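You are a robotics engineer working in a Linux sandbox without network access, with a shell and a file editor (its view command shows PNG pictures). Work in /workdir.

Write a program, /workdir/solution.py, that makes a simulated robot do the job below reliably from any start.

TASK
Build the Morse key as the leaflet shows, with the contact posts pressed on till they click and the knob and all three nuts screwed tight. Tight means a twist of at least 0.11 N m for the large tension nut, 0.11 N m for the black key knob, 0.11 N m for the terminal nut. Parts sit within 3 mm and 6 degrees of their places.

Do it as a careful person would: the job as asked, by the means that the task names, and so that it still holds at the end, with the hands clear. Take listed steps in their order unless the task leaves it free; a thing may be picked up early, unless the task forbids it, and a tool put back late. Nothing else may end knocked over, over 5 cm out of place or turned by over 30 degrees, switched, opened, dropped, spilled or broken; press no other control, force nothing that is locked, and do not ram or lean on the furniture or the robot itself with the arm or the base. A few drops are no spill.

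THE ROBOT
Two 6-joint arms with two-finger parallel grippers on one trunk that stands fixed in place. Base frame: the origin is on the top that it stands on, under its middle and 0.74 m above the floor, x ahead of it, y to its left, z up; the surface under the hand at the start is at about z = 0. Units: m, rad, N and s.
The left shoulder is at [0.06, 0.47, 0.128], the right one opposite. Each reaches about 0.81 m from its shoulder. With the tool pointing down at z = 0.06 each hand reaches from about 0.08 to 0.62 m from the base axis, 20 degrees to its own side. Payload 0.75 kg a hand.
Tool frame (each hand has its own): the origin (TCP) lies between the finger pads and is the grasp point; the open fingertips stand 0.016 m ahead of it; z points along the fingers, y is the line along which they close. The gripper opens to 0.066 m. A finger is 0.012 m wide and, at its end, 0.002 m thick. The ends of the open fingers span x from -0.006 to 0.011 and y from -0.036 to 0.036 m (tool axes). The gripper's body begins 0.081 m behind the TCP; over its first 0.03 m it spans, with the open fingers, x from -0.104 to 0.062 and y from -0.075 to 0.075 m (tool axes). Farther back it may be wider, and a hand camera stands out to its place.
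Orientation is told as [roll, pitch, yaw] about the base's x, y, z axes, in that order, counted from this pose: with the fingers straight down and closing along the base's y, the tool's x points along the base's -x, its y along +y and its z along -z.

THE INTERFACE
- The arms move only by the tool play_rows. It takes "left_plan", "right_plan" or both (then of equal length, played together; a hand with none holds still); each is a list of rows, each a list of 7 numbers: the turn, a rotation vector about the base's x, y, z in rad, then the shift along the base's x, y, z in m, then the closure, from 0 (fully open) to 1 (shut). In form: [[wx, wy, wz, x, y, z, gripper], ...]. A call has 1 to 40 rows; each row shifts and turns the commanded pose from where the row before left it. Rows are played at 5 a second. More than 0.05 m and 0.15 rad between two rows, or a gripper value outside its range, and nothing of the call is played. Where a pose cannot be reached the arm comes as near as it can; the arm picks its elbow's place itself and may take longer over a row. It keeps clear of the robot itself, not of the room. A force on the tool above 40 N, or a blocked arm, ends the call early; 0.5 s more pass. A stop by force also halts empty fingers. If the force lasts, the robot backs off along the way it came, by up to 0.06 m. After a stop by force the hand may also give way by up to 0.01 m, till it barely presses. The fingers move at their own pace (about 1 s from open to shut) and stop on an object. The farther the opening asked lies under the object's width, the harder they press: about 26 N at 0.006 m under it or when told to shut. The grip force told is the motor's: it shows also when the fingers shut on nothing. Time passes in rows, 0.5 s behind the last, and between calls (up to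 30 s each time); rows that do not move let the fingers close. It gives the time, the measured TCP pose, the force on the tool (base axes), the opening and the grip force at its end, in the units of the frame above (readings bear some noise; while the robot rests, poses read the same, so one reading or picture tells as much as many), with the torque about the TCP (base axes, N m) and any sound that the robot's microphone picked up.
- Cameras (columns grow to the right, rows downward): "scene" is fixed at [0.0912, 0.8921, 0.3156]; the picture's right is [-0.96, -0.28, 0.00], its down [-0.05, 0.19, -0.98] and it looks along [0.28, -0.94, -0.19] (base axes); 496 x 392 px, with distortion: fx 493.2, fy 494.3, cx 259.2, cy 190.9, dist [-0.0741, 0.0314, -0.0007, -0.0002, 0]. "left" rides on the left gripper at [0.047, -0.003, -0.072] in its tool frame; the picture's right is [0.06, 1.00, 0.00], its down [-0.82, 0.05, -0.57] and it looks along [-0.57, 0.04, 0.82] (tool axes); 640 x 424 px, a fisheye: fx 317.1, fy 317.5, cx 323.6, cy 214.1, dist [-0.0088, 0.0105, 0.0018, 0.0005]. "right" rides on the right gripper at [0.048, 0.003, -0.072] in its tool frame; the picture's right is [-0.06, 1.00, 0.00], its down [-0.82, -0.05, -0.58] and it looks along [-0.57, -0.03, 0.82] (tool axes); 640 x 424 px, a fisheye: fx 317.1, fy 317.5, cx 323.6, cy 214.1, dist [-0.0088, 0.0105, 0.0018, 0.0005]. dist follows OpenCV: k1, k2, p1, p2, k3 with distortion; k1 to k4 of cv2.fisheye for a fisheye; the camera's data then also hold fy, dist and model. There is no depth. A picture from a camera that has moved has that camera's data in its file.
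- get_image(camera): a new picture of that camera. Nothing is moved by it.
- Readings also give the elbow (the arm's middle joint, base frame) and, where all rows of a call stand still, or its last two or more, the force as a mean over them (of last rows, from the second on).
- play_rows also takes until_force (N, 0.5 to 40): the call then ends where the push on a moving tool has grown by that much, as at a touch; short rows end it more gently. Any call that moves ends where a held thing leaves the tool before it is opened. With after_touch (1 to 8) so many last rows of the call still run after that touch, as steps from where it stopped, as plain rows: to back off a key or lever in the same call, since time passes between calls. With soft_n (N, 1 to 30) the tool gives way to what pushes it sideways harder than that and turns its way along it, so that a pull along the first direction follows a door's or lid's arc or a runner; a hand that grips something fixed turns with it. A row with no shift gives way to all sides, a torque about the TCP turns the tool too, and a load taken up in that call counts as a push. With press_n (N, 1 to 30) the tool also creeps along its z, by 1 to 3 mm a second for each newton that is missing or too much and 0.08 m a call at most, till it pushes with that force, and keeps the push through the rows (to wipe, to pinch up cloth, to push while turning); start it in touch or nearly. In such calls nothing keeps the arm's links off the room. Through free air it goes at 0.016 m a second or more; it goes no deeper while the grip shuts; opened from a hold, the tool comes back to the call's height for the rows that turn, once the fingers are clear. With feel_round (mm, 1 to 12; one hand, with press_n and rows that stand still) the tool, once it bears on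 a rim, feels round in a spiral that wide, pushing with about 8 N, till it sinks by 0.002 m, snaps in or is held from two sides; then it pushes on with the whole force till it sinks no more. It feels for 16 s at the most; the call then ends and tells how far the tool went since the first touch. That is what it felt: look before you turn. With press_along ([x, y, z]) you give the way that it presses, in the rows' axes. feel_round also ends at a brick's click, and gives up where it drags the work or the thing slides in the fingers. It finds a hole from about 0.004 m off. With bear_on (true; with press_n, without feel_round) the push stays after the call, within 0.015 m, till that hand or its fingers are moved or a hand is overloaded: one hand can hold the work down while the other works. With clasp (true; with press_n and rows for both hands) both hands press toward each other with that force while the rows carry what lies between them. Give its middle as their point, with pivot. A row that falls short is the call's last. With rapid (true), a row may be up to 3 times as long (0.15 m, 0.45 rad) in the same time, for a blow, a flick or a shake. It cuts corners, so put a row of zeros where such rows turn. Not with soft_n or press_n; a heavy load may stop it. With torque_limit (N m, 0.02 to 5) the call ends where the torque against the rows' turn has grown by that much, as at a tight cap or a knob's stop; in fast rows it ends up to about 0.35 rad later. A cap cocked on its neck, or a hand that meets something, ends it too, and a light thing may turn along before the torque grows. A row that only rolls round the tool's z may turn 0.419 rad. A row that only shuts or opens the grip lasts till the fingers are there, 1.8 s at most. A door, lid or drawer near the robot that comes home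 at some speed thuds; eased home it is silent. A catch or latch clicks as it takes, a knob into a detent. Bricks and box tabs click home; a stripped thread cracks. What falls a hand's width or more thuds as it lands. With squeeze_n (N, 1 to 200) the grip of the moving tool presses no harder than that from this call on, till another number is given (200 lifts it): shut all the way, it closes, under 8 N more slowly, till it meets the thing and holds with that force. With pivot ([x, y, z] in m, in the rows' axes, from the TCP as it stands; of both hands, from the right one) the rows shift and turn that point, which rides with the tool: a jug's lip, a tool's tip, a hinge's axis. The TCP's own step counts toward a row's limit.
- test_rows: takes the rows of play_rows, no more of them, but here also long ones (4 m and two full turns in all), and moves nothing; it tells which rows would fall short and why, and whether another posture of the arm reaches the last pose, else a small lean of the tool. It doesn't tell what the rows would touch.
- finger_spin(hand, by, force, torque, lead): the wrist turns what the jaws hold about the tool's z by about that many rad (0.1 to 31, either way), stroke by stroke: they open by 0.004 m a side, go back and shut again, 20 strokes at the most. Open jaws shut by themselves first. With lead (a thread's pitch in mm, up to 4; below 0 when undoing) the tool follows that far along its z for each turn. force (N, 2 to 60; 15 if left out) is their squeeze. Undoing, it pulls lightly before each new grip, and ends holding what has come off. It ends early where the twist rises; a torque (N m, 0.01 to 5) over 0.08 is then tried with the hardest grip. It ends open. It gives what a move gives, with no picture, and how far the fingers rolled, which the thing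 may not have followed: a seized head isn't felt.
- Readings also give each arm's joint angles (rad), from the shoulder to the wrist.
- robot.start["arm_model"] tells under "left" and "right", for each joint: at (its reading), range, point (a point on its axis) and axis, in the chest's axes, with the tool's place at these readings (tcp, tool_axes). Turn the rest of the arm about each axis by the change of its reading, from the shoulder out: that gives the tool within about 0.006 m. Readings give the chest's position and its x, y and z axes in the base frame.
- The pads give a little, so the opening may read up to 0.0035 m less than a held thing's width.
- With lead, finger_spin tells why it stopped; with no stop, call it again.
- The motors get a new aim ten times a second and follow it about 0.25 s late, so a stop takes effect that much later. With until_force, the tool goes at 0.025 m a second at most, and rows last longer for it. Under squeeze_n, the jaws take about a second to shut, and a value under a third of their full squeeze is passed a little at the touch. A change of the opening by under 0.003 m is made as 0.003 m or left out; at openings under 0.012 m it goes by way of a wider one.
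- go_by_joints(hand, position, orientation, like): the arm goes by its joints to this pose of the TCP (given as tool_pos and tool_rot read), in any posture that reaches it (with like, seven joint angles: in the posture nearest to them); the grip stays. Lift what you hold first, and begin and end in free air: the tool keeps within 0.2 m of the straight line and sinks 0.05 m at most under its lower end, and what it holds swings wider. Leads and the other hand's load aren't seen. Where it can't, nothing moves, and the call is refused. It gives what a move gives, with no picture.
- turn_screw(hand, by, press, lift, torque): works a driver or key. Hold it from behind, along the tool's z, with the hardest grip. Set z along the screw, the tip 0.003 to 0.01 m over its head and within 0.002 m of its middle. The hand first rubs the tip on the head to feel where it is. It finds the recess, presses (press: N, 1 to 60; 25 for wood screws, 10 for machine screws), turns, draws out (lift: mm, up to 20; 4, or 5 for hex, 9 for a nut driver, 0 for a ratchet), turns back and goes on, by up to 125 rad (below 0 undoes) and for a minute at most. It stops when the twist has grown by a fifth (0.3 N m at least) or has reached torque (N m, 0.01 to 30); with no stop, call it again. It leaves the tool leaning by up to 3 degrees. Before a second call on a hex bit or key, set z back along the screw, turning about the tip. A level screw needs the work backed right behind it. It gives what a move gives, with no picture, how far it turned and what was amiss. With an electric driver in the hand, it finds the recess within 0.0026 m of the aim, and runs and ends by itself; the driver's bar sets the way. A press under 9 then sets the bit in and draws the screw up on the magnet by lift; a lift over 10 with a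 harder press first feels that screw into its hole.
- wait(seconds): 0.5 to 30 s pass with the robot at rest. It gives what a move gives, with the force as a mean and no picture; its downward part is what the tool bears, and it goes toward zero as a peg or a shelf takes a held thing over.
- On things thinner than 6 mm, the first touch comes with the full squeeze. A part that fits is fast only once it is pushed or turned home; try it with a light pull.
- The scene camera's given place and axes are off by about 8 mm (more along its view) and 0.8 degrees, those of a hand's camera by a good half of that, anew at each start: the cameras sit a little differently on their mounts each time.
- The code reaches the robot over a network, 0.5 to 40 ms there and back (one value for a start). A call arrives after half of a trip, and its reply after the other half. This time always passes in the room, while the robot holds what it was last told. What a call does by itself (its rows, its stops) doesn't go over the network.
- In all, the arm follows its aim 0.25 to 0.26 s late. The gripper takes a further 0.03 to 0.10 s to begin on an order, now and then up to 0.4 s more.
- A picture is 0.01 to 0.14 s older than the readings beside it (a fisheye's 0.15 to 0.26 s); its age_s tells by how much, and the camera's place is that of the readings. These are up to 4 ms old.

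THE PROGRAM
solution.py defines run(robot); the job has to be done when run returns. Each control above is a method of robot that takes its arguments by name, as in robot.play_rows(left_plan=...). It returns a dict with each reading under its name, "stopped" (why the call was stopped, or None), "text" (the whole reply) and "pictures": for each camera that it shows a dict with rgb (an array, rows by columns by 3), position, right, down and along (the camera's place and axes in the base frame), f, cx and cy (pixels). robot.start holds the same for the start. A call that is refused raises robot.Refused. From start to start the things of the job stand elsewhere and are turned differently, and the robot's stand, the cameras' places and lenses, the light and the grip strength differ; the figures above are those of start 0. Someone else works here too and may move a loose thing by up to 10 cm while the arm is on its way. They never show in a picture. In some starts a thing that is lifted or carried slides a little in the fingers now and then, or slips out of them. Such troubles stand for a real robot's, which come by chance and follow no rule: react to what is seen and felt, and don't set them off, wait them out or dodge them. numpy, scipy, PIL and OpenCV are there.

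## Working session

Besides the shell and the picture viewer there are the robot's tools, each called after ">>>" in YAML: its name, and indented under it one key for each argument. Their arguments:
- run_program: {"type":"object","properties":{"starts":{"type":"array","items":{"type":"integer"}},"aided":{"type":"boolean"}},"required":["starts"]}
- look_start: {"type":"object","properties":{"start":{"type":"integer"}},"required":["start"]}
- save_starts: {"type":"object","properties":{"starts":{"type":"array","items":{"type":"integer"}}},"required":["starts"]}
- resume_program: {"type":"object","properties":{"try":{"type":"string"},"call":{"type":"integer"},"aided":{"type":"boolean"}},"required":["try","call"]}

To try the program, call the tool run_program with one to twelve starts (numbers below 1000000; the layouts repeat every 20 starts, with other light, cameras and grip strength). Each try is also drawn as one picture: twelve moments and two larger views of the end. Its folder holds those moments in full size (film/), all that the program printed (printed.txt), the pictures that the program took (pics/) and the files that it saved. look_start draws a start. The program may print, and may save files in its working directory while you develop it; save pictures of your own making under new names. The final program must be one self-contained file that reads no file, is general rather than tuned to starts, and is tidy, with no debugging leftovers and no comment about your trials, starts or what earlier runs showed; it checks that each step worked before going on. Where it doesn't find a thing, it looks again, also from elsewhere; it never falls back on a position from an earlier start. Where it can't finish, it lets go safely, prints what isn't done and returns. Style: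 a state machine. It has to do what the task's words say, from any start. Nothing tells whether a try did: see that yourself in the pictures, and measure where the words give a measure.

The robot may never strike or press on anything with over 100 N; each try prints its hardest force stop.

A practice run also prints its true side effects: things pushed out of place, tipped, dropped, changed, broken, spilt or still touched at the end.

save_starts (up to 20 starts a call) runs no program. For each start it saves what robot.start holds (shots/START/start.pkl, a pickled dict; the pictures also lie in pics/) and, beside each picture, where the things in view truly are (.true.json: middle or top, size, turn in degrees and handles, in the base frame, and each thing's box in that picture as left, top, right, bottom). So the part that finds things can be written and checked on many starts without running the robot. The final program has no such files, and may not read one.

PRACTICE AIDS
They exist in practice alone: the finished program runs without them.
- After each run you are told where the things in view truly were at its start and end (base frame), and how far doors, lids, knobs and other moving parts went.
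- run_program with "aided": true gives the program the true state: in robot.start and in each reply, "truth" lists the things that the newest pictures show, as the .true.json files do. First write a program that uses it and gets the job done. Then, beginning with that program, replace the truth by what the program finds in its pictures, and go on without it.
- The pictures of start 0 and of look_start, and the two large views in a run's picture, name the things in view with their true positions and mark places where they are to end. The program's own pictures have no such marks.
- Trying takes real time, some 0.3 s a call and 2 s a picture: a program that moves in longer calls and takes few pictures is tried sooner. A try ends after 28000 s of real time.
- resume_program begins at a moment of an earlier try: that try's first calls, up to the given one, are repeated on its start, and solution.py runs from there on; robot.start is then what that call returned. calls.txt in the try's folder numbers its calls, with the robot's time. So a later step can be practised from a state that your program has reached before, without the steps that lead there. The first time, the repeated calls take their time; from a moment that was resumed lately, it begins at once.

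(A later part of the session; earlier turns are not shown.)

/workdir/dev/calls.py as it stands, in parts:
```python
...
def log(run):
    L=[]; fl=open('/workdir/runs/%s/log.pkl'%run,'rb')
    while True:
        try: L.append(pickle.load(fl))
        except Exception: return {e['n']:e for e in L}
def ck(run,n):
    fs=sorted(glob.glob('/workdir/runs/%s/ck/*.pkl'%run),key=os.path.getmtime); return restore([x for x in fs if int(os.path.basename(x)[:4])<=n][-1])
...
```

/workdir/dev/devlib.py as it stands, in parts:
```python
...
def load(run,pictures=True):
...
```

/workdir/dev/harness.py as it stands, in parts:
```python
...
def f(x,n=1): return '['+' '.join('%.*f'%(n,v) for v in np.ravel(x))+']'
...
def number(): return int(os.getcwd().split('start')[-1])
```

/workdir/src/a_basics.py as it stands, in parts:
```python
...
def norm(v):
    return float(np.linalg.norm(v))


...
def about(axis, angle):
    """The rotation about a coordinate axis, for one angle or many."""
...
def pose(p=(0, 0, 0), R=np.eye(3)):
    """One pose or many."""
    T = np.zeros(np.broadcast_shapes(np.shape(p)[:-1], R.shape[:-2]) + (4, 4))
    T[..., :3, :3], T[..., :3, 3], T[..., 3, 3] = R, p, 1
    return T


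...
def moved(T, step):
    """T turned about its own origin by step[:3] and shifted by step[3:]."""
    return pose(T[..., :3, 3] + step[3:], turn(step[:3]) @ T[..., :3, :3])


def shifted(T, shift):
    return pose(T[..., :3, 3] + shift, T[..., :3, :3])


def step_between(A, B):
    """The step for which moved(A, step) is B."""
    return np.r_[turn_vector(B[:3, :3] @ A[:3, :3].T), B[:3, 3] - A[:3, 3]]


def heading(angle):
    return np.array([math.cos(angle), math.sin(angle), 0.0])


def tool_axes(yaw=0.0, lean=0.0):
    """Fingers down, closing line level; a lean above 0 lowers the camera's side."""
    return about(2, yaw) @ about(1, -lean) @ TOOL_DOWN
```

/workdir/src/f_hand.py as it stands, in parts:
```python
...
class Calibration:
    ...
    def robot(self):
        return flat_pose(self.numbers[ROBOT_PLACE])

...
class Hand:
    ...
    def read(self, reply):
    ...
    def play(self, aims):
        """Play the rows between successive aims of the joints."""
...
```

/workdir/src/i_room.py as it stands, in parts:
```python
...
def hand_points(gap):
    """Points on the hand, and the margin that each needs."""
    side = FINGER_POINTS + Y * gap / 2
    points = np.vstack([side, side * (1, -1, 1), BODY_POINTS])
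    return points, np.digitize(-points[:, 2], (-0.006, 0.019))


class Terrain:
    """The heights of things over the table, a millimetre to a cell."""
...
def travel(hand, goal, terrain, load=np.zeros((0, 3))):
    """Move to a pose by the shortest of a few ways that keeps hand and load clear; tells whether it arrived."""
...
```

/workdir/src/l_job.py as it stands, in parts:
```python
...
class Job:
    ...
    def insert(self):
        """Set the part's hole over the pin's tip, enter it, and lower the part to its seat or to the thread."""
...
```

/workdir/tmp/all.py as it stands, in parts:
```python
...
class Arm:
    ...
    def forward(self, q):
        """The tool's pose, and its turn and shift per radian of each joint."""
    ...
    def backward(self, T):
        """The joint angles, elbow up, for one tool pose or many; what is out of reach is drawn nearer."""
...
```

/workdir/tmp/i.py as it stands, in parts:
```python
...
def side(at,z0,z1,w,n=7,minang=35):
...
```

View /workdir/tmp/o.png

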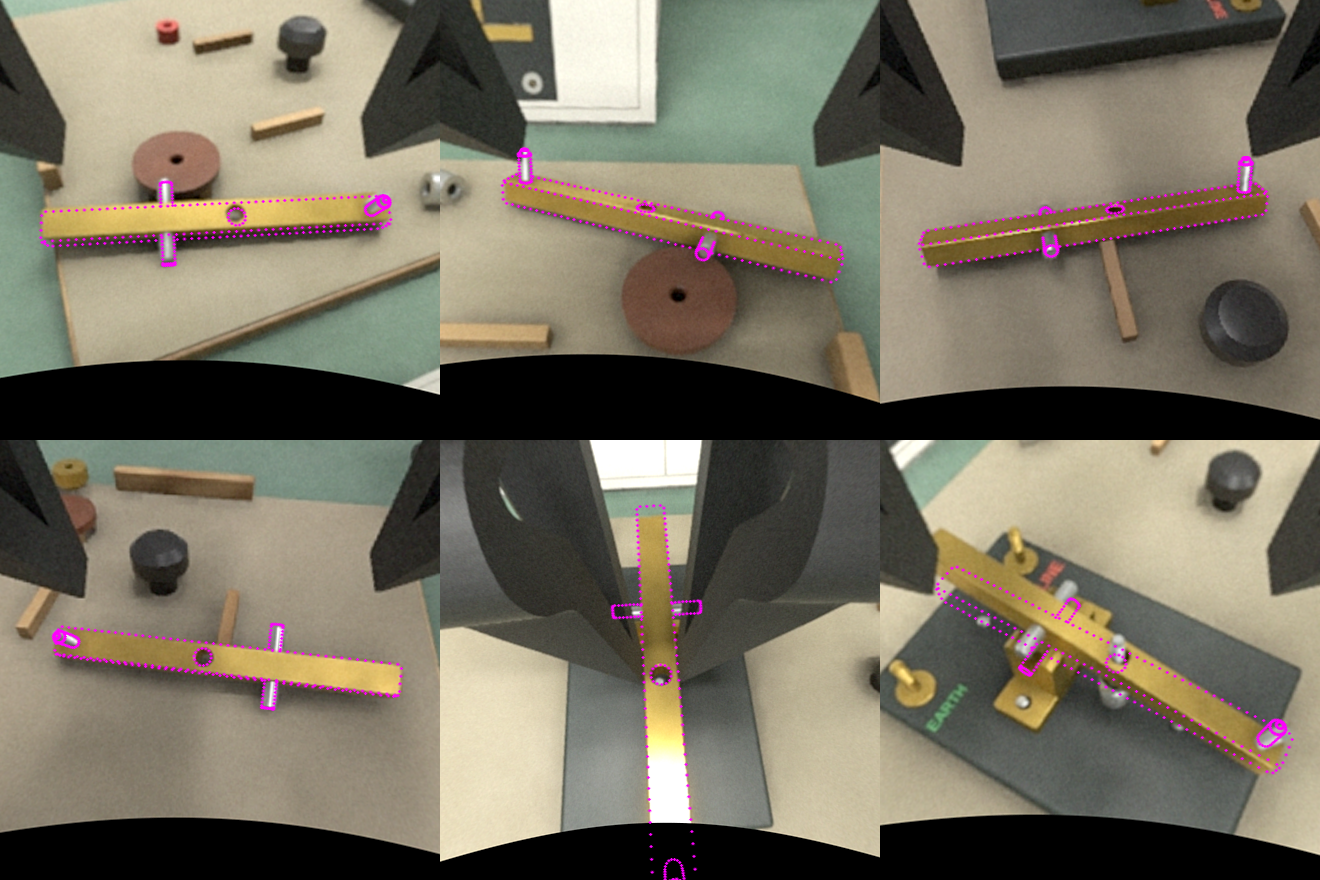

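```bash
cd /workdir && clean(){ sed -E 's/ real [0-9]+ cpu [0-9]+//; s/-0\.0 /0 /g' | cut -c1-150; }; awk '/^INSPECT red/{p=1} p' runs/021_start6/trace.txt | grep -E "review|plan|grip |SETB|!!|confirm|stock" | clean | head -34; python3 dev/calls.py 021_start10 290 303 | cut -c1-120
```

```text
   review True red 1.08 [-69.3 -307.0 7.5] t90 d88 true [-69 -307 7] t90 y177
   plan Rstand 10.8(0,-42>48)@0,-180
   confirm 0.83 [-70.3 -307.3 7.4] t90 d-92 by [-1.0 -0.2 -0.1] true [-69 -307 7] t90 y177
   !!203 right hand out of reach, approached as far as the arm can: row 1 (row 1: the arm would meet the robot's body; short by 0.007 m and 0.017 rad)
   !!204 right hand out of reach, approached as far as the arm can: row 1 (row 1: the arm would meet the robot's body; short by 0.028 m and 0.017 rad)
   !!205 right hand out of reach, approached as far as the arm can: row 1 (row 1: the arm would meet the robot's body; short by 0.028 m and 0.017 rad)
   !!206 right hand out of reach, approached as far as the arm can: row 1 (row 1: the arm would meet the robot's body; short by 0.028 m and 0.017 rad)
   !!207 right hand out of reach, approached as far as the arm can: row 1 (row 1: the arm would meet the robot's body; short by 0.028 m and 0.017 rad)
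   !!208 right hand out of reach, approached as far as the arm can: row 1 (row 1: the arm would meet the robot's body; short by 0.028 m and 0.017 rad)
   !!209 right hand out of reach, approached as far as the arm can: row 1 (row 1: the arm would meet the robot's body; short by 0.029 m and 0.017 rad)
   !!210 right hand out of reach, approached as far as the arm can: row 1 (row 1: the arm would meet the robot's body; short by 0.028 m and 0.017 rad)
   grip 0.0 25.9
   SETBACK the red collar could not be gripped
   review True red 1.12 [-69.3 -307.0 7.5] t90 d87 true [-69 -307 7] t90 y177
   plan Rstand 11.0(0,48>-42)@-84,-180
   confirm 1.06 [-69.9 -307.2 7.5] t90 d-93 by [-0.6 -0.2 0.1] true [-69 -307 7] t90 y177
   !!220 right hand out of reach, approached as far as the arm can: row 1 (row 1: the arm would meet the robot's body; short by 0.007 m and 0.0 rad)
   !!221 right hand out of reach, approached as far as the arm can: row 1 (row 1: the arm would meet the robot's body; short by 0.033 m and 0.035 rad)
   !!222 right hand out of reach, approached as far as the arm can: row 1 (row 1: the arm would meet the robot's body; short by 0.033 m and 0.035 rad)
   !!223 right hand out of reach, approached as far as the arm can: row 1 (row 1: the arm would meet the robot's body; short by 0.033 m and 0.035 rad)
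   !!224 right hand out of reach, approached as far as the arm can: row 1 (row 1: the arm would meet the robot's body; short by 0.033 m and 0.017 rad)
   !!225 right hand out of reach, approached as far as the arm can: row 1 (row 1: the arm would meet the robot's body; short by 0.033 m and 0.017 rad)
   !!226 right hand out of reach, approached as far as the arm can: row 1 (row 1: the arm would meet the robot's body; short by 0.033 m and 0.017 rad)
   !!227 right hand out of reach, approached as far as the arm can: row 1 (row 1: the arm would meet the robot's body; short by 0.033 m and 0.017 rad)
   grip 0.0 25.7
   SETBACK the red collar could not be gripped
   review True red 1.06 [-69.3 -307.1 7.5] t90 d87 true [-69 -307 7] t90 y177
   plan Rstand 11.1(0,48>-42)@-84,-180
   !!235 right hand out of reach, approached as far as the arm can: row 10 (row 10: the arm would meet the robot's body; short by 0.004 m and 0.0 rad)
   confirm 1.10 [-70.1 -307.3 7.6] t90 d-93 by [-0.8 -0.2 0.1] true [-69 -307 7] t90 y177
   !!237 right hand out of reach, approached as far as the arm can: row 1 (row 1: the arm would meet the robot's body; short by 0.007 m and 0.0 rad)
   !!238 right hand out of reach, approached as far as the arm can: row 1 (row 1: the arm would meet the robot's body; short by 0.035 m and 0.017 rad)
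   !!239 right hand out of reach, approached as far as the arm can: row 1 (row 1: the arm would meet the robot's body; short by 0.034 m and 0.017 rad)
   !!240 right hand out of reach, approached as far as the arm can: row 1 (row 1: the arm would meet the robot's body; short by 0.034 m and 0.017 rad)
290 pic [60 -40 87] t1 y-65 z[0.08, 0.093] [-65 279 17] t0 y71 z[0.01, 0.023]
291 l 7 cmd [-2.3 -0.1 -30.7] tip [60.4 -40.4 49.2] F [12.7, -17.3, 1.1] tw -0.01 gap 15.7 q5 2.88 
292 l 2 cmd [0.3 2.2 5.9] tip [60.2 -40.4 49.3] F [9.0, -13.8, -4.8] tw 0.00 gap 15.4 q5 2.88 
293 l 2 cmd [-0.4 0.3 6.2] tip [59.6 -39.9 49.2] F [-7.9, 10.1, -4.0] tw 0.00 gap 15.4 q5 2.88 stopped in row 2 (left ha
294 l 2 cmd [2.0 -2.7 30.3] tip [57.9 -38.3 57.8] F [-15.9, 21.6, -15.6] tw -0.04 gap 15.4 q5 2.88 
295 pic [56 -37 59] t3 y-75 z[0.052, 0.067] [-65 279 17] t0 y71 z[0.01, 0.023]
296 l 2 cmd [-2.1 0.7 -22.3] tip [59.7 -38.0 52.6] F [-16.9, 26.8, -12.0] tw -0.01 gap 15.4 q5 2.88 
297 l 2 cmd [-2.9 -0.2 5.0] tip [58.4 -37.4 57.2] F [-17.6, 26.6, -13.5] tw 0.06 gap 15.4 q5 2.88 
298 l 2 cmd [-0.0 -0.9 10.0] tip [56.9 -39.4 58.9] F [11.6, -14.3, -4.6] tw -0.00 gap 15.4 q5 2.89 
299 l 2 cmd [1.1 1.3 -5.6] tip [58.3 -38.7 55.9] F [-1.1, 2.4, -7.5] tw -0.01 gap 15.4 q5 2.88 
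300 l 2 cmd [0.3 -1.8 15.1] tip [52.6 -42.5 69.4] F [-3.4, 1.9, -6.6] tw 0.01 gap 15.4 q5 2.89 
301 l 2 cmd [7.9 5.5 -15.7] tip [58.4 -40.8 51.4] F [19.8, -30.3, 2.6] tw 0.03 gap 15.4 q5 2.89 
302 l 2 cmd [-2.9 2.2 6.9] tip [58.7 -40.1 51.2] F [-20.1, 26.3, -8.5] tw -0.01 gap 15.4 q5 2.89 stopped in row 2 (left 
303 l 4 cmd [0.8 0.3 8.0] tip [59.4 -39.0 51.4] F [20.2, -26.1, 4.3] tw -0.04 gap 15.4 q5 2.88 
```

```bash
cd /workdir && cat > dev/joints.py <<'E'
"""joints.py run a b: reconstructs the commanded joints from the rows, from the run's start."""
import sys; sys.path.insert(0,'/workdir/dev')
from calls import *
def commands(run):
    L=log(run); job,_=ck(run,10**6); H={h.side:h for h in job.hands}; C={}
    for h in H.values(): h.read(L[0]['r']); C[h.side]=h.arm.forward(h.q+h.arm.sag(h.q))[0]
    for n,e in L.items():
        if e['name']!='play_rows': continue
        (k,rows),=e['kw'].items(); h=H[k[:-5]]; before=h.q.copy(); h.read(e['r'])
        for r in rows: C[h.side]=moved(C[h.side],np.array(r[:6]))
        if e['r'].get('stopped'): C[h.side]=h.arm.forward(h.q)[0]
        yield n,h,before,h.arm.backward(C[h.side]),e
if __name__=='__main__':
    for n,h,b,aim,e in commands(sys.argv[1]):
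        if int(sys.argv[2])<=n<=int(sys.argv[3]): print(n,h.side[0],'q',f(h.q,2),'dq',f((h.q-b)*1e3,0),'slack',f((aim-h.q-h.arm.sag(h.q))*1e3,0),'play',f(h.arm.play(h.q)[1:3]*1e3,0))
E
python3 dev/joints.py 021_start10 282 302; python3 dev/joints.py 021_start6 200 206;  python3 dev/joints.py 021_start6 219 221; python3 dev/joints.py 021_start8 459 463
```

```text
282 l q [-0.81 0.33 1.72 0.03 1.17 0.01] dq [91 -15 58 -157 -80 2377] slack [5 19 2 -5 -1 7] play [18 8]
284 l q [-0.80 0.38 1.72 0.02 1.12 0.01] dq [4 53 9 -5 -53 6] slack [7 14 11 -5 -6 5] play [19 8]
285 l q [-0.80 0.39 1.72 0.02 1.12 0.02] dq [5 9 1 0 0 1] slack [5 13 3 -2 -1 -3] play [19 8]
286 l q [-0.80 0.39 1.72 0.02 1.12 0.01] dq [-0 0 -0 -4 1 -7] slack [2 -6 4 -4 -1 7] play [19 8]
287 l q [-0.80 0.39 1.72 0.01 1.12 0.01] dq [-0 0 0 -3 -0 -1] slack [2 -6 4 -1 -1 8] play [19 8]
288 l q [-0.80 0.37 1.71 0.02 1.16 0.01] dq [1 -20 -14 3 43 1] slack [3 -28 -8 -1 5 6] play [19 8]
289 l q [-0.94 0.94 0.50 0.04 1.55 2.89] dq [-138 569 -1213 25 386 2876] slack [1 14 -20 1 14 4] play [22 8]
291 l q [-0.94 0.94 0.61 0.04 1.46 2.88] dq [-1 1 114 2 -90 -1] slack [-2 9 -25 5 23 -0] play [22 8]
292 l q [-0.94 0.94 0.61 0.04 1.46 2.88] dq [-0 -1 2 0 -0 -1] slack [1 -5 -18 2 27 4] play [22 8]
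293 l q [-0.94 0.93 0.63 0.04 1.45 2.88] dq [-0 -6 12 -0 -7 -0] slack [0 31 5 -0 2 0] play [22 8]
294 l q [-0.94 0.92 0.62 0.04 1.47 2.88] dq [-1 -14 -2 -0 17 -0] slack [1 14 -29 0 8 0] play [22 8]
296 l q [-0.94 0.95 0.58 0.04 1.50 2.88] dq [3 32 -45 -2 28 -1] slack [-3 67 -79 -3 52 1] play [22 8]
297 l q [-0.94 1.00 0.46 0.04 1.59 2.88] dq [0 55 -124 -4 98 -0] slack [-5 29 -4 -8 10 9] play [23 8]
298 l q [-0.94 1.01 0.43 0.03 1.61 2.89] dq [0 9 -23 -11 13 13] slack [-4 3 19 -0 -4 -0] play [23 8]
299 l q [-0.94 1.01 0.44 0.04 1.60 2.88] dq [-1 1 9 9 -8 -12] slack [-4 12 10 -1 3 1] play [23 8]
300 l q [-0.95 1.02 0.39 0.03 1.64 2.89] dq [-10 3 -51 -4 42 6] slack [6 -16 61 1 -41 3] play [23 8]
301 l q [-0.94 1.00 0.48 0.03 1.56 2.89] dq [11 -14 89 -4 -78 1] slack [11 24 -27 4 24 1] play [23 8]
302 l q [-0.93 1.00 0.49 0.03 1.55 2.89] dq [0 -7 14 2 -8 0] slack [0 32 5 -0 1 0] play [23 8]
201 r q [-0.28 -0.17 2.67 0.82 1.03 0.75] dq [-558 232 140 613 122 1997] slack [-2 -25 7 -15 16 39] play [13 8]
203 r q [-0.28 -0.16 2.67 0.83 1.03 0.74] dq [-1 10 2 7 -6 -5] slack [8 85 27 42 -79 -101] play [13 8]
204 r q [-0.28 -0.16 2.67 0.83 1.03 0.74] dq [0 1 -0 -1 1 0] slack [4 220 44 122 -173 -265] play [13 8]
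205 r q [-0.28 -0.16 2.67 0.83 1.03 0.74] dq [0 -0 0 0 -1 -0] slack [4 366 47 226 -255 -447] play [13 8]
206 r q [-0.28 -0.16 2.67 0.83 1.03 0.74] dq [0 -0 0 0 -1 -0] slack [4 515 36 348 -320 -640] play [13 8]
220 r q [-0.34 -0.11 2.67 0.88 1.10 -2.51] dq [-0 -0 1 -0 -0 -0] slack [-122 1265 -229 720 -303 4878] play [13 8]
221 r q [-0.34 -0.11 2.67 0.88 1.10 -2.51] dq [-1 1 0 0 0 -0] slack [-110 1378 -306 778 -318 4830] play [13 8]
459 r q [-0.06 -0.40 2.54 0.32 1.24 -2.34] dq [-676 -436 483 59 134 -429] slack [-236 -146 154 15 75 -147] play [12 8]
461 r q [-0.06 -0.40 2.55 0.32 1.24 -2.32] dq [-1 -3 2 -2 0 22] slack [1241 -346 245 -397 106 5039] play [12 8]
463 r q [-0.06 -0.40 2.55 0.32 1.24 -2.32] dq [1 0 1 -1 1 1] slack [-51 -872 459 -138 440 3841] play [12 8]
```

```bash
cd /workdir && cat > solution.py <<'E'
import sys; sys.path.insert(0,'/workdir/dev')
from harness import *
def run(robot):
    job=Job(robot); rng=np.random.default_rng(number()); out=[]; t0=time.time()
    for h in job.hands: travel(h,pose((0.3,SIDES[h.side]*0.42,0.2),tool_axes()),Terrain([]))
    while time.time()-t0<240 and len(out)<700:
        h=job.hands[len(out)%2]
        near=rng.random()<0.75
        r=rng.uniform(0.1,0.33) if near else rng.uniform(0.3,0.6); a=rng.uniform(-0.3,1.45)
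        p=h.arm.shoulder*(1,1,0)+r*heading(-SIDES[h.side]*a)+Z*rng.uniform(0.02,0.12)
        T=pose(p,about(2,rng.uniform(0,6.28))@about(0,rng.normal()*0.2)@tool_axes(0,rng.uniform(-1,1)))
        q=h.arm.backward(T)
        if not((q>LOWEST_ANGLES)&(q<HIGHEST_ANGLES)).all() or norm(h.arm.forward(q)[0][:3,3]-p)>1e-3: continue
        qs=np.linspace(h.q,q,13); P=[h.arm.forward(x)[0] for x in qs]
        rows=[[float(x) for x in step_between(A,B)]+[0.0] for A,B in zip(P,P[1:])]
        try: text=robot.test_rows(**{h.side+'_plan':rows})['text']
        except robot.Refused as e: text='REFUSED '+str(e)
        out.append((h.side,qs,text))
    pickle.dump((out,{k:v for k,v in robot.start.items() if k!='pictures'}),open('body.pkl','wb')); print(len(out))
E
```

```text
(no output)
```

>>> run_program:
  starts: [1,2]
  aided: true

```text
start 1: the program ran to its end; ended at 7 s after 702 calls; force stops 0; side effects: none; picture: runs/022_start1/film.png
truly, at the start (base frame, m): brass bearing cradle middle [0.438, 0.136, 0.027], turned 74.0 degrees; coil spring middle [0.297, -0.236, 0.02], turned 11.0 degrees; brass key lever middle [0.388, -0.361, 0.022], turned -32.0 degrees; white bush middle [0.165, -0.109, 0.007], turned 104.0 degrees; brown finger plate middle [0.38, -0.31, 0.02], turned -90.0 degrees; green collar middle [0.398, 0.213, 0.015], turned -169.0 degrees; red collar middle [0.199, -0.28, 0.015], turned -31.0 degrees; contact post middle [0.433, -0.002, 0.017], turned -95.0 degrees; contact post middle [0.472, 0.018, 0.007], turned -135.0 degrees; large tension nut middle [0.292, -0.185, 0.017], turned 28.0 degrees; black key knob middle [0.29, -0.31, 0.024], turned -90.0 degrees; terminal nut middle [0.193, -0.031, 0.017], turned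 -147.0 degrees; terminal nut middle [0.217, 0.188, 0.017], turned 117.0 degrees; morse key base middle [0.32, -0.07, 0.043], turned -90.0 degrees; beige job board middle [0.32, -0.07, 0.012], turned -90.0 degrees; morse key leaflet middle [0.589, -0.074, 0.133], turned -90.0 degrees
truly, at the end (base frame, m): brass bearing cradle middle [0.438, 0.136, 0.027], turned 74.0 degrees; coil spring middle [0.297, -0.236, 0.02], turned 11.0 degrees; brass key lever middle [0.388, -0.361, 0.022], turned -32.0 degrees; white bush middle [0.165, -0.109, 0.007], turned 104.0 degrees; brown finger plate middle [0.38, -0.31, 0.02], turned -90.0 degrees; green collar middle [0.398, 0.213, 0.015], turned -169.0 degrees; red collar middle [0.199, -0.28, 0.015], turned -31.0 degrees; contact post middle [0.433, -0.002, 0.017], turned -95.0 degrees; contact post middle [0.472, 0.018, 0.007], turned -135.0 degrees; large tension nut middle [0.292, -0.185, 0.017], turned 28.0 degrees; black key knob middle [0.29, -0.31, 0.024], turned -90.0 degrees; terminal nut middle [0.193, -0.031, 0.017], turned -147.0 degrees; terminal nut middle [0.217, 0.188, 0.017], turned 117.0 degrees; duster middle [0.302, 0.401, 0.018], its own corners [[0.232, 0.376, 0.001], [0.18, 0.428, 0.007], [0.45, 0.406, 0.001], [0.328, 0.286, 0.001]], 28% lying open; morse key base middle [0.32, -0.07, 0.043], turned -90.0 degrees; beige job board middle [0.32, -0.07, 0.012], turned -90.0 degrees
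700

start 2: the program ran to its end; ended at 33 s after 702 calls; force stops 0; side effects: none; picture: runs/022_start2/film.png
truly, at the start (base frame, m): brass bearing cradle middle [0.45, 0.123, 0.027], turned -101.0 degrees; coil spring middle [0.286, -0.168, 0.02], turned -158.0 degrees; brass key lever middle [0.432, -0.36, 0.022], turned 156.0 degrees; white bush middle [0.336, 0.2, 0.014], turned -172.0 degrees; brown finger plate middle [0.38, -0.31, 0.02], turned -90.0 degrees; green collar middle [0.158, 0.031, 0.005], turned 67.0 degrees; red collar middle [0.22, -0.162, 0.015], turned 47.0 degrees; contact post middle [0.433, -0.032, 0.017], turned -68.0 degrees; contact post middle [0.417, -0.258, 0.017], turned 10.0 degrees; large tension nut middle [0.282, 0.071, 0.017], turned -166.0 degrees; black key knob middle [0.31, -0.317, 0.024], turned -54.0 degrees; terminal nut middle [0.201, 0.096, 0.017], turned 60.0 degrees; terminal nut middle [0.237, 0.165, 0.017], turned -36.0 degrees; morse key base middle [0.32, -0.07, 0.043], turned -90.0 degrees; beige job board middle [0.32, -0.07, 0.012], turned -90.0 degrees; duster middle [0.302, 0.401, 0.018], its own corners [[0.232, 0.376, 0.001], [0.18, 0.428, 0.007], [0.45, 0.406, 0.001], [0.328, 0.286, 0.001]], 28% lying open
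truly, at the end (base frame, m): brass bearing cradle middle [0.45, 0.123, 0.027], turned -101.0 degrees; coil spring middle [0.286, -0.168, 0.02], turned -158.0 degrees; brass key lever middle [0.432, -0.36, 0.022], turned 156.0 degrees; white bush middle [0.336, 0.2, 0.014], turned -172.0 degrees; brown finger plate middle [0.38, -0.31, 0.02], turned -90.0 degrees; green collar middle [0.158, 0.031, 0.005], turned 67.0 degrees; red collar middle [0.22, -0.162, 0.015], turned 47.0 degrees; contact post middle [0.433, -0.032, 0.017], turned -68.0 degrees; contact post middle [0.417, -0.258, 0.017], turned 10.0 degrees; large tension nut middle [0.282, 0.071, 0.017], turned -166.0 degrees; black key knob middle [0.31, -0.317, 0.024], turned -54.0 degrees; terminal nut middle [0.201, 0.096, 0.017], turned 60.0 degrees; terminal nut middle [0.237, 0.165, 0.017], turned -36.0 degrees; duster middle [0.302, 0.401, 0.018], its own corners [[0.232, 0.376, 0.001], [0.18, 0.428, 0.007], [0.45, 0.406, 0.001], [0.328, 0.286, 0.001]], 28% lying open; morse key base middle [0.32, -0.07, 0.043], turned -90.0 degrees; beige job board middle [0.32, -0.07, 0.012], turned -90.0 degrees
700
```

```bash
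cd /workdir && cat > tmp/b1.py <<'E'
import sys; sys.path.insert(0,'/workdir/dev')
from harness import *
import collections
C=collections.Counter(); ex={}
for s in (1,2):
    out,start=pickle.load(open('/workdir/runs/022_start%d/body.pkl'%s,'rb'))
    for side,qs,t in out:
        k=re.sub(r'[-\d.]+','#',t.replace(side,'S'))[:110]; C[k]+=1; ex[k]=t
for k,n in C.most_common(7): print(n,ex[k][:520])
print(len(C))
E
python3 tmp/b1.py
```

```text
1287 every row is in reach
40 left hand would fall short: row 12 (row 12: the arm would meet the robot's body; short by 0.017 m and 0.07 rad; no clear posture reaches the last pose from here; it does with the tool turned by [-0.035, 0.262, 0.035] rad about the base axes)
35 right hand would fall short: row 11, 12 (row 11: the arm would meet the robot's body; short by 0.019 m and 0.192 rad; no clear posture reaches the last pose from here)
29 left hand would fall short: row 10, 11, 12 (row 10: the arm would meet the robot's body; short by 0.016 m and 0.087 rad; no clear posture reaches the last pose from here)
7 left hand would fall short: row 9, 10, 11, 12 (row 9: the arm would meet the robot's body; short by 0.003 m and 0.052 rad; no clear posture reaches the last pose from here)
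2 right hand would fall short: row 8, 9, 10, 11, 12 (row 8: the arm would meet the robot's body; short by 0.003 m and 0.035 rad; no clear posture reaches the last pose from here)
6
```

```bash
cd /workdir && cat > tmp/b2.py <<'E'
import sys; sys.path.insert(0,'/workdir/dev')
from harness import *
Q=[];B=[];P=[];E=[]
for s in (1,2):
    out,start=pickle.load(open('/workdir/runs/022_start%d/body.pkl'%s,'rb')); arms={k:Arm(start,k) for k in SIDES}
    for side,qs,t in out:
        m=re.search(r'fall short: row (\d+)',t); first=int(m[1]) if m else 99; a=arms[side]
        for k in range(8,13):
            q=qs[k]; T=a.forward(q)[0]; Q.append(q); B.append(k>=first); P.append(shifted(T,-a.shoulder)); E.append(a.upper*(about(2,q[0])@about(1,q[1]+ELBOW_OFFSET))[:,2])
            if k>=first: break
Q,B,P,E=map(np.array,(Q,B,P,E)); pickle.dump((Q,B,P,E),open('/workdir/tmp/body.pkl','wb'))
print(len(B),B.sum(),'elbow of bad',np.percentile(Q[B,2],[0,5,25,50,75,100]))
pts=np.vstack([hand_points(OPEN)[0][::5],BODY_POINTS]); W=pts@np.swapaxes(P[:,:3,:3],1,2)+P[:,None,:3,3]
d_ped=np.linalg.norm(W-np.minimum(W[...,2:],0)*Z,axis=2).min(1)
sh=np.clip((W*E[:,None]).sum(2)/(E*E).sum(1)[:,None],0,1); d_up=np.linalg.norm(W-sh[...,None]*E[:,None],axis=2).min(1)
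for nm,d in (('ped',d_ped),('up',d_up),('min',np.minimum(d_ped,d_up))):
    print(nm,'bad',np.percentile(d[B],[0,10,50,90,97,100])*1e3,'good',np.percentile(d[~B],[0,.1,.5,1,3])*1e3)
o=np.argsort(-np.minimum(d_ped,d_up)*B)[:8]
for i in o: print(Q[i],d_ped[i].round(3),d_up[i].round(3),P[i,:3,3])
E
python3 tmp/b2.py
```

```text
6878 113 elbow of bad [1.13 2.37 2.48 2.55 2.61 2.73]
ped bad [ 52.75  72.41  95.67 111.17 115.74 425.04] good [42.67 63.42 75.37 82.97 97.89]
up bad [ 52.35  72.13  95.6  119.04 123.4  219.24] good [42.55 61.83 71.68 80.68 96.28]
min bad [ 52.35  72.13  94.44 110.47 115.57 219.24] good [42.55 61.83 71.68 80.68 95.93]
[ 1.68  0.81  1.13 -0.63  1.6   2.34] 0.425 0.219 [ 0.07  0.48 -0.09]
[-0.46 -0.09  2.48 -0.38  1.31 -0.28] 0.117 0.12 [ 0.09 -0.13 -0.08]
[ 0.87 -0.02  2.55 -0.64  1.29  0.14] 0.116 0.121 [ 0.17  0.03 -0.08]
[ 0.88 -0.15  2.41 -0.25  1.5   0.01] 0.116 0.116 [ 0.12  0.07 -0.04]
[-0.75 -0.09  2.36 -0.09  1.53  2.57] 0.115 0.119 [ 0.09 -0.11 -0.05]
[ 0.36 -0.26  2.46  0.23  1.4   0.28] 0.114 0.115 [ 0.11  0.09 -0.05]
[-0.29 -0.18  2.42 -0.32  1.46 -0.48] 0.114 0.114 [ 0.12 -0.1  -0.04]
[-0.85 -0.02  2.42  0.32  1.45  0.07] 0.114 0.12 [ 0.14 -0.06 -0.06]
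```

```bash
cd /workdir && for s in 5 6 10 11 13 19; do awk '/^INSERT post/{printf " I"} /^PRESS/{printf " P"; p=1} /^(CHECK|INSERT)/{p=0} p&&/push \[-?0 -?0 -3/{printf "v"; z=$NF} p&&/push \[-?[123]/{printf "o"; z=$NF} /snap/{printf "*(%s)",z} END{print ""}' runs/021_start$s/trace.txt; done; for f in runs/02[01]_*/trace.txt; do awk '/^[A-Z]/{c=($1=="CHECK"); k=$2} c&&/ fit /&&$2==k{print $2,$3,$9}' $f; done | tr -d ']' | sort | awk '{a[$1]=a[$1]" "$2"/"$3} END{for(k in a) print k,a[k]}'; cat runs/0{19,20,21}_*/trace.txt | grep "review True" | awk '{print $4}' | sort -n | head -24 | paste -sd' '
```

```text
 I Pv*(17.5])v I P*(20.4])v
 I I*() P I Pvvvvooo*(19.8])o
 I I I Pv*(14.4])v I I Pvvvvoooooooo Pvvvvvvvoo*(17.3])o
 I P*()v I P*(21.6])v
 I Pvv*(18.5])v I I Pvvv*(17.2])v
 I Pvvv*(20.5])v I Pvvvvoooooooo Pvvvvvvvoooooooo Pvvv*(11.6])v
cradle  0.65/0.5 0.66/0.1 0.67/0.3 0.68/0.4 0.69/-0.9 0.71/0.0 0.72/0.2
nut  0.70/0.4 0.73/0.1 0.77/0.2 0.78/0.5 0.84/2.5
red  0.67/-0.2 0.71/-0.4 0.73/-0.4 0.74/-0.0 0.75/-0.3 0.77/-0.1
plate  0.19/-0.1 0.28/-0.3 0.75/-0.6 0.75/-0.6 0.75/0.6 0.76/-0.5 0.79/-0.1
bush  0.66/0.5 0.67/1.1 0.69/-0.0 0.69/0.0
tnut  0.72/0.0 0.74/-0.1 0.77/0.4 0.79/0.1
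knob  0.69/2.5
spring  0.59/-2.2 0.62/-2.1 0.65/-1.2 0.65/-1.6 0.66/-1.4 0.73/-1.8 0.75/-2.3
lever  0.38/1.0 0.68/0.3 0.69/0.8 0.71/0.1 0.77/0.1 0.79/0.4
post  0.66/-0.2 0.66/0.8 0.67/0.2 0.69/-0.4 0.72/-0.3 0.72/-0.3 0.72/-0.4 0.73/-0.6 0.76/-0.5 0.78/-0.5 0.80/0.4 0.86/-0.2
0.31 0.37 0.38 0.38 0.41 0.51 0.55 0.59 0.62 0.70 0.71 0.71 0.74 0.76 0.79 0.80 0.80 0.85 0.85 0.86 0.86 0.86 0.86 0.86cat: 'runs/019_*/trace.txt': No such file or directory
```

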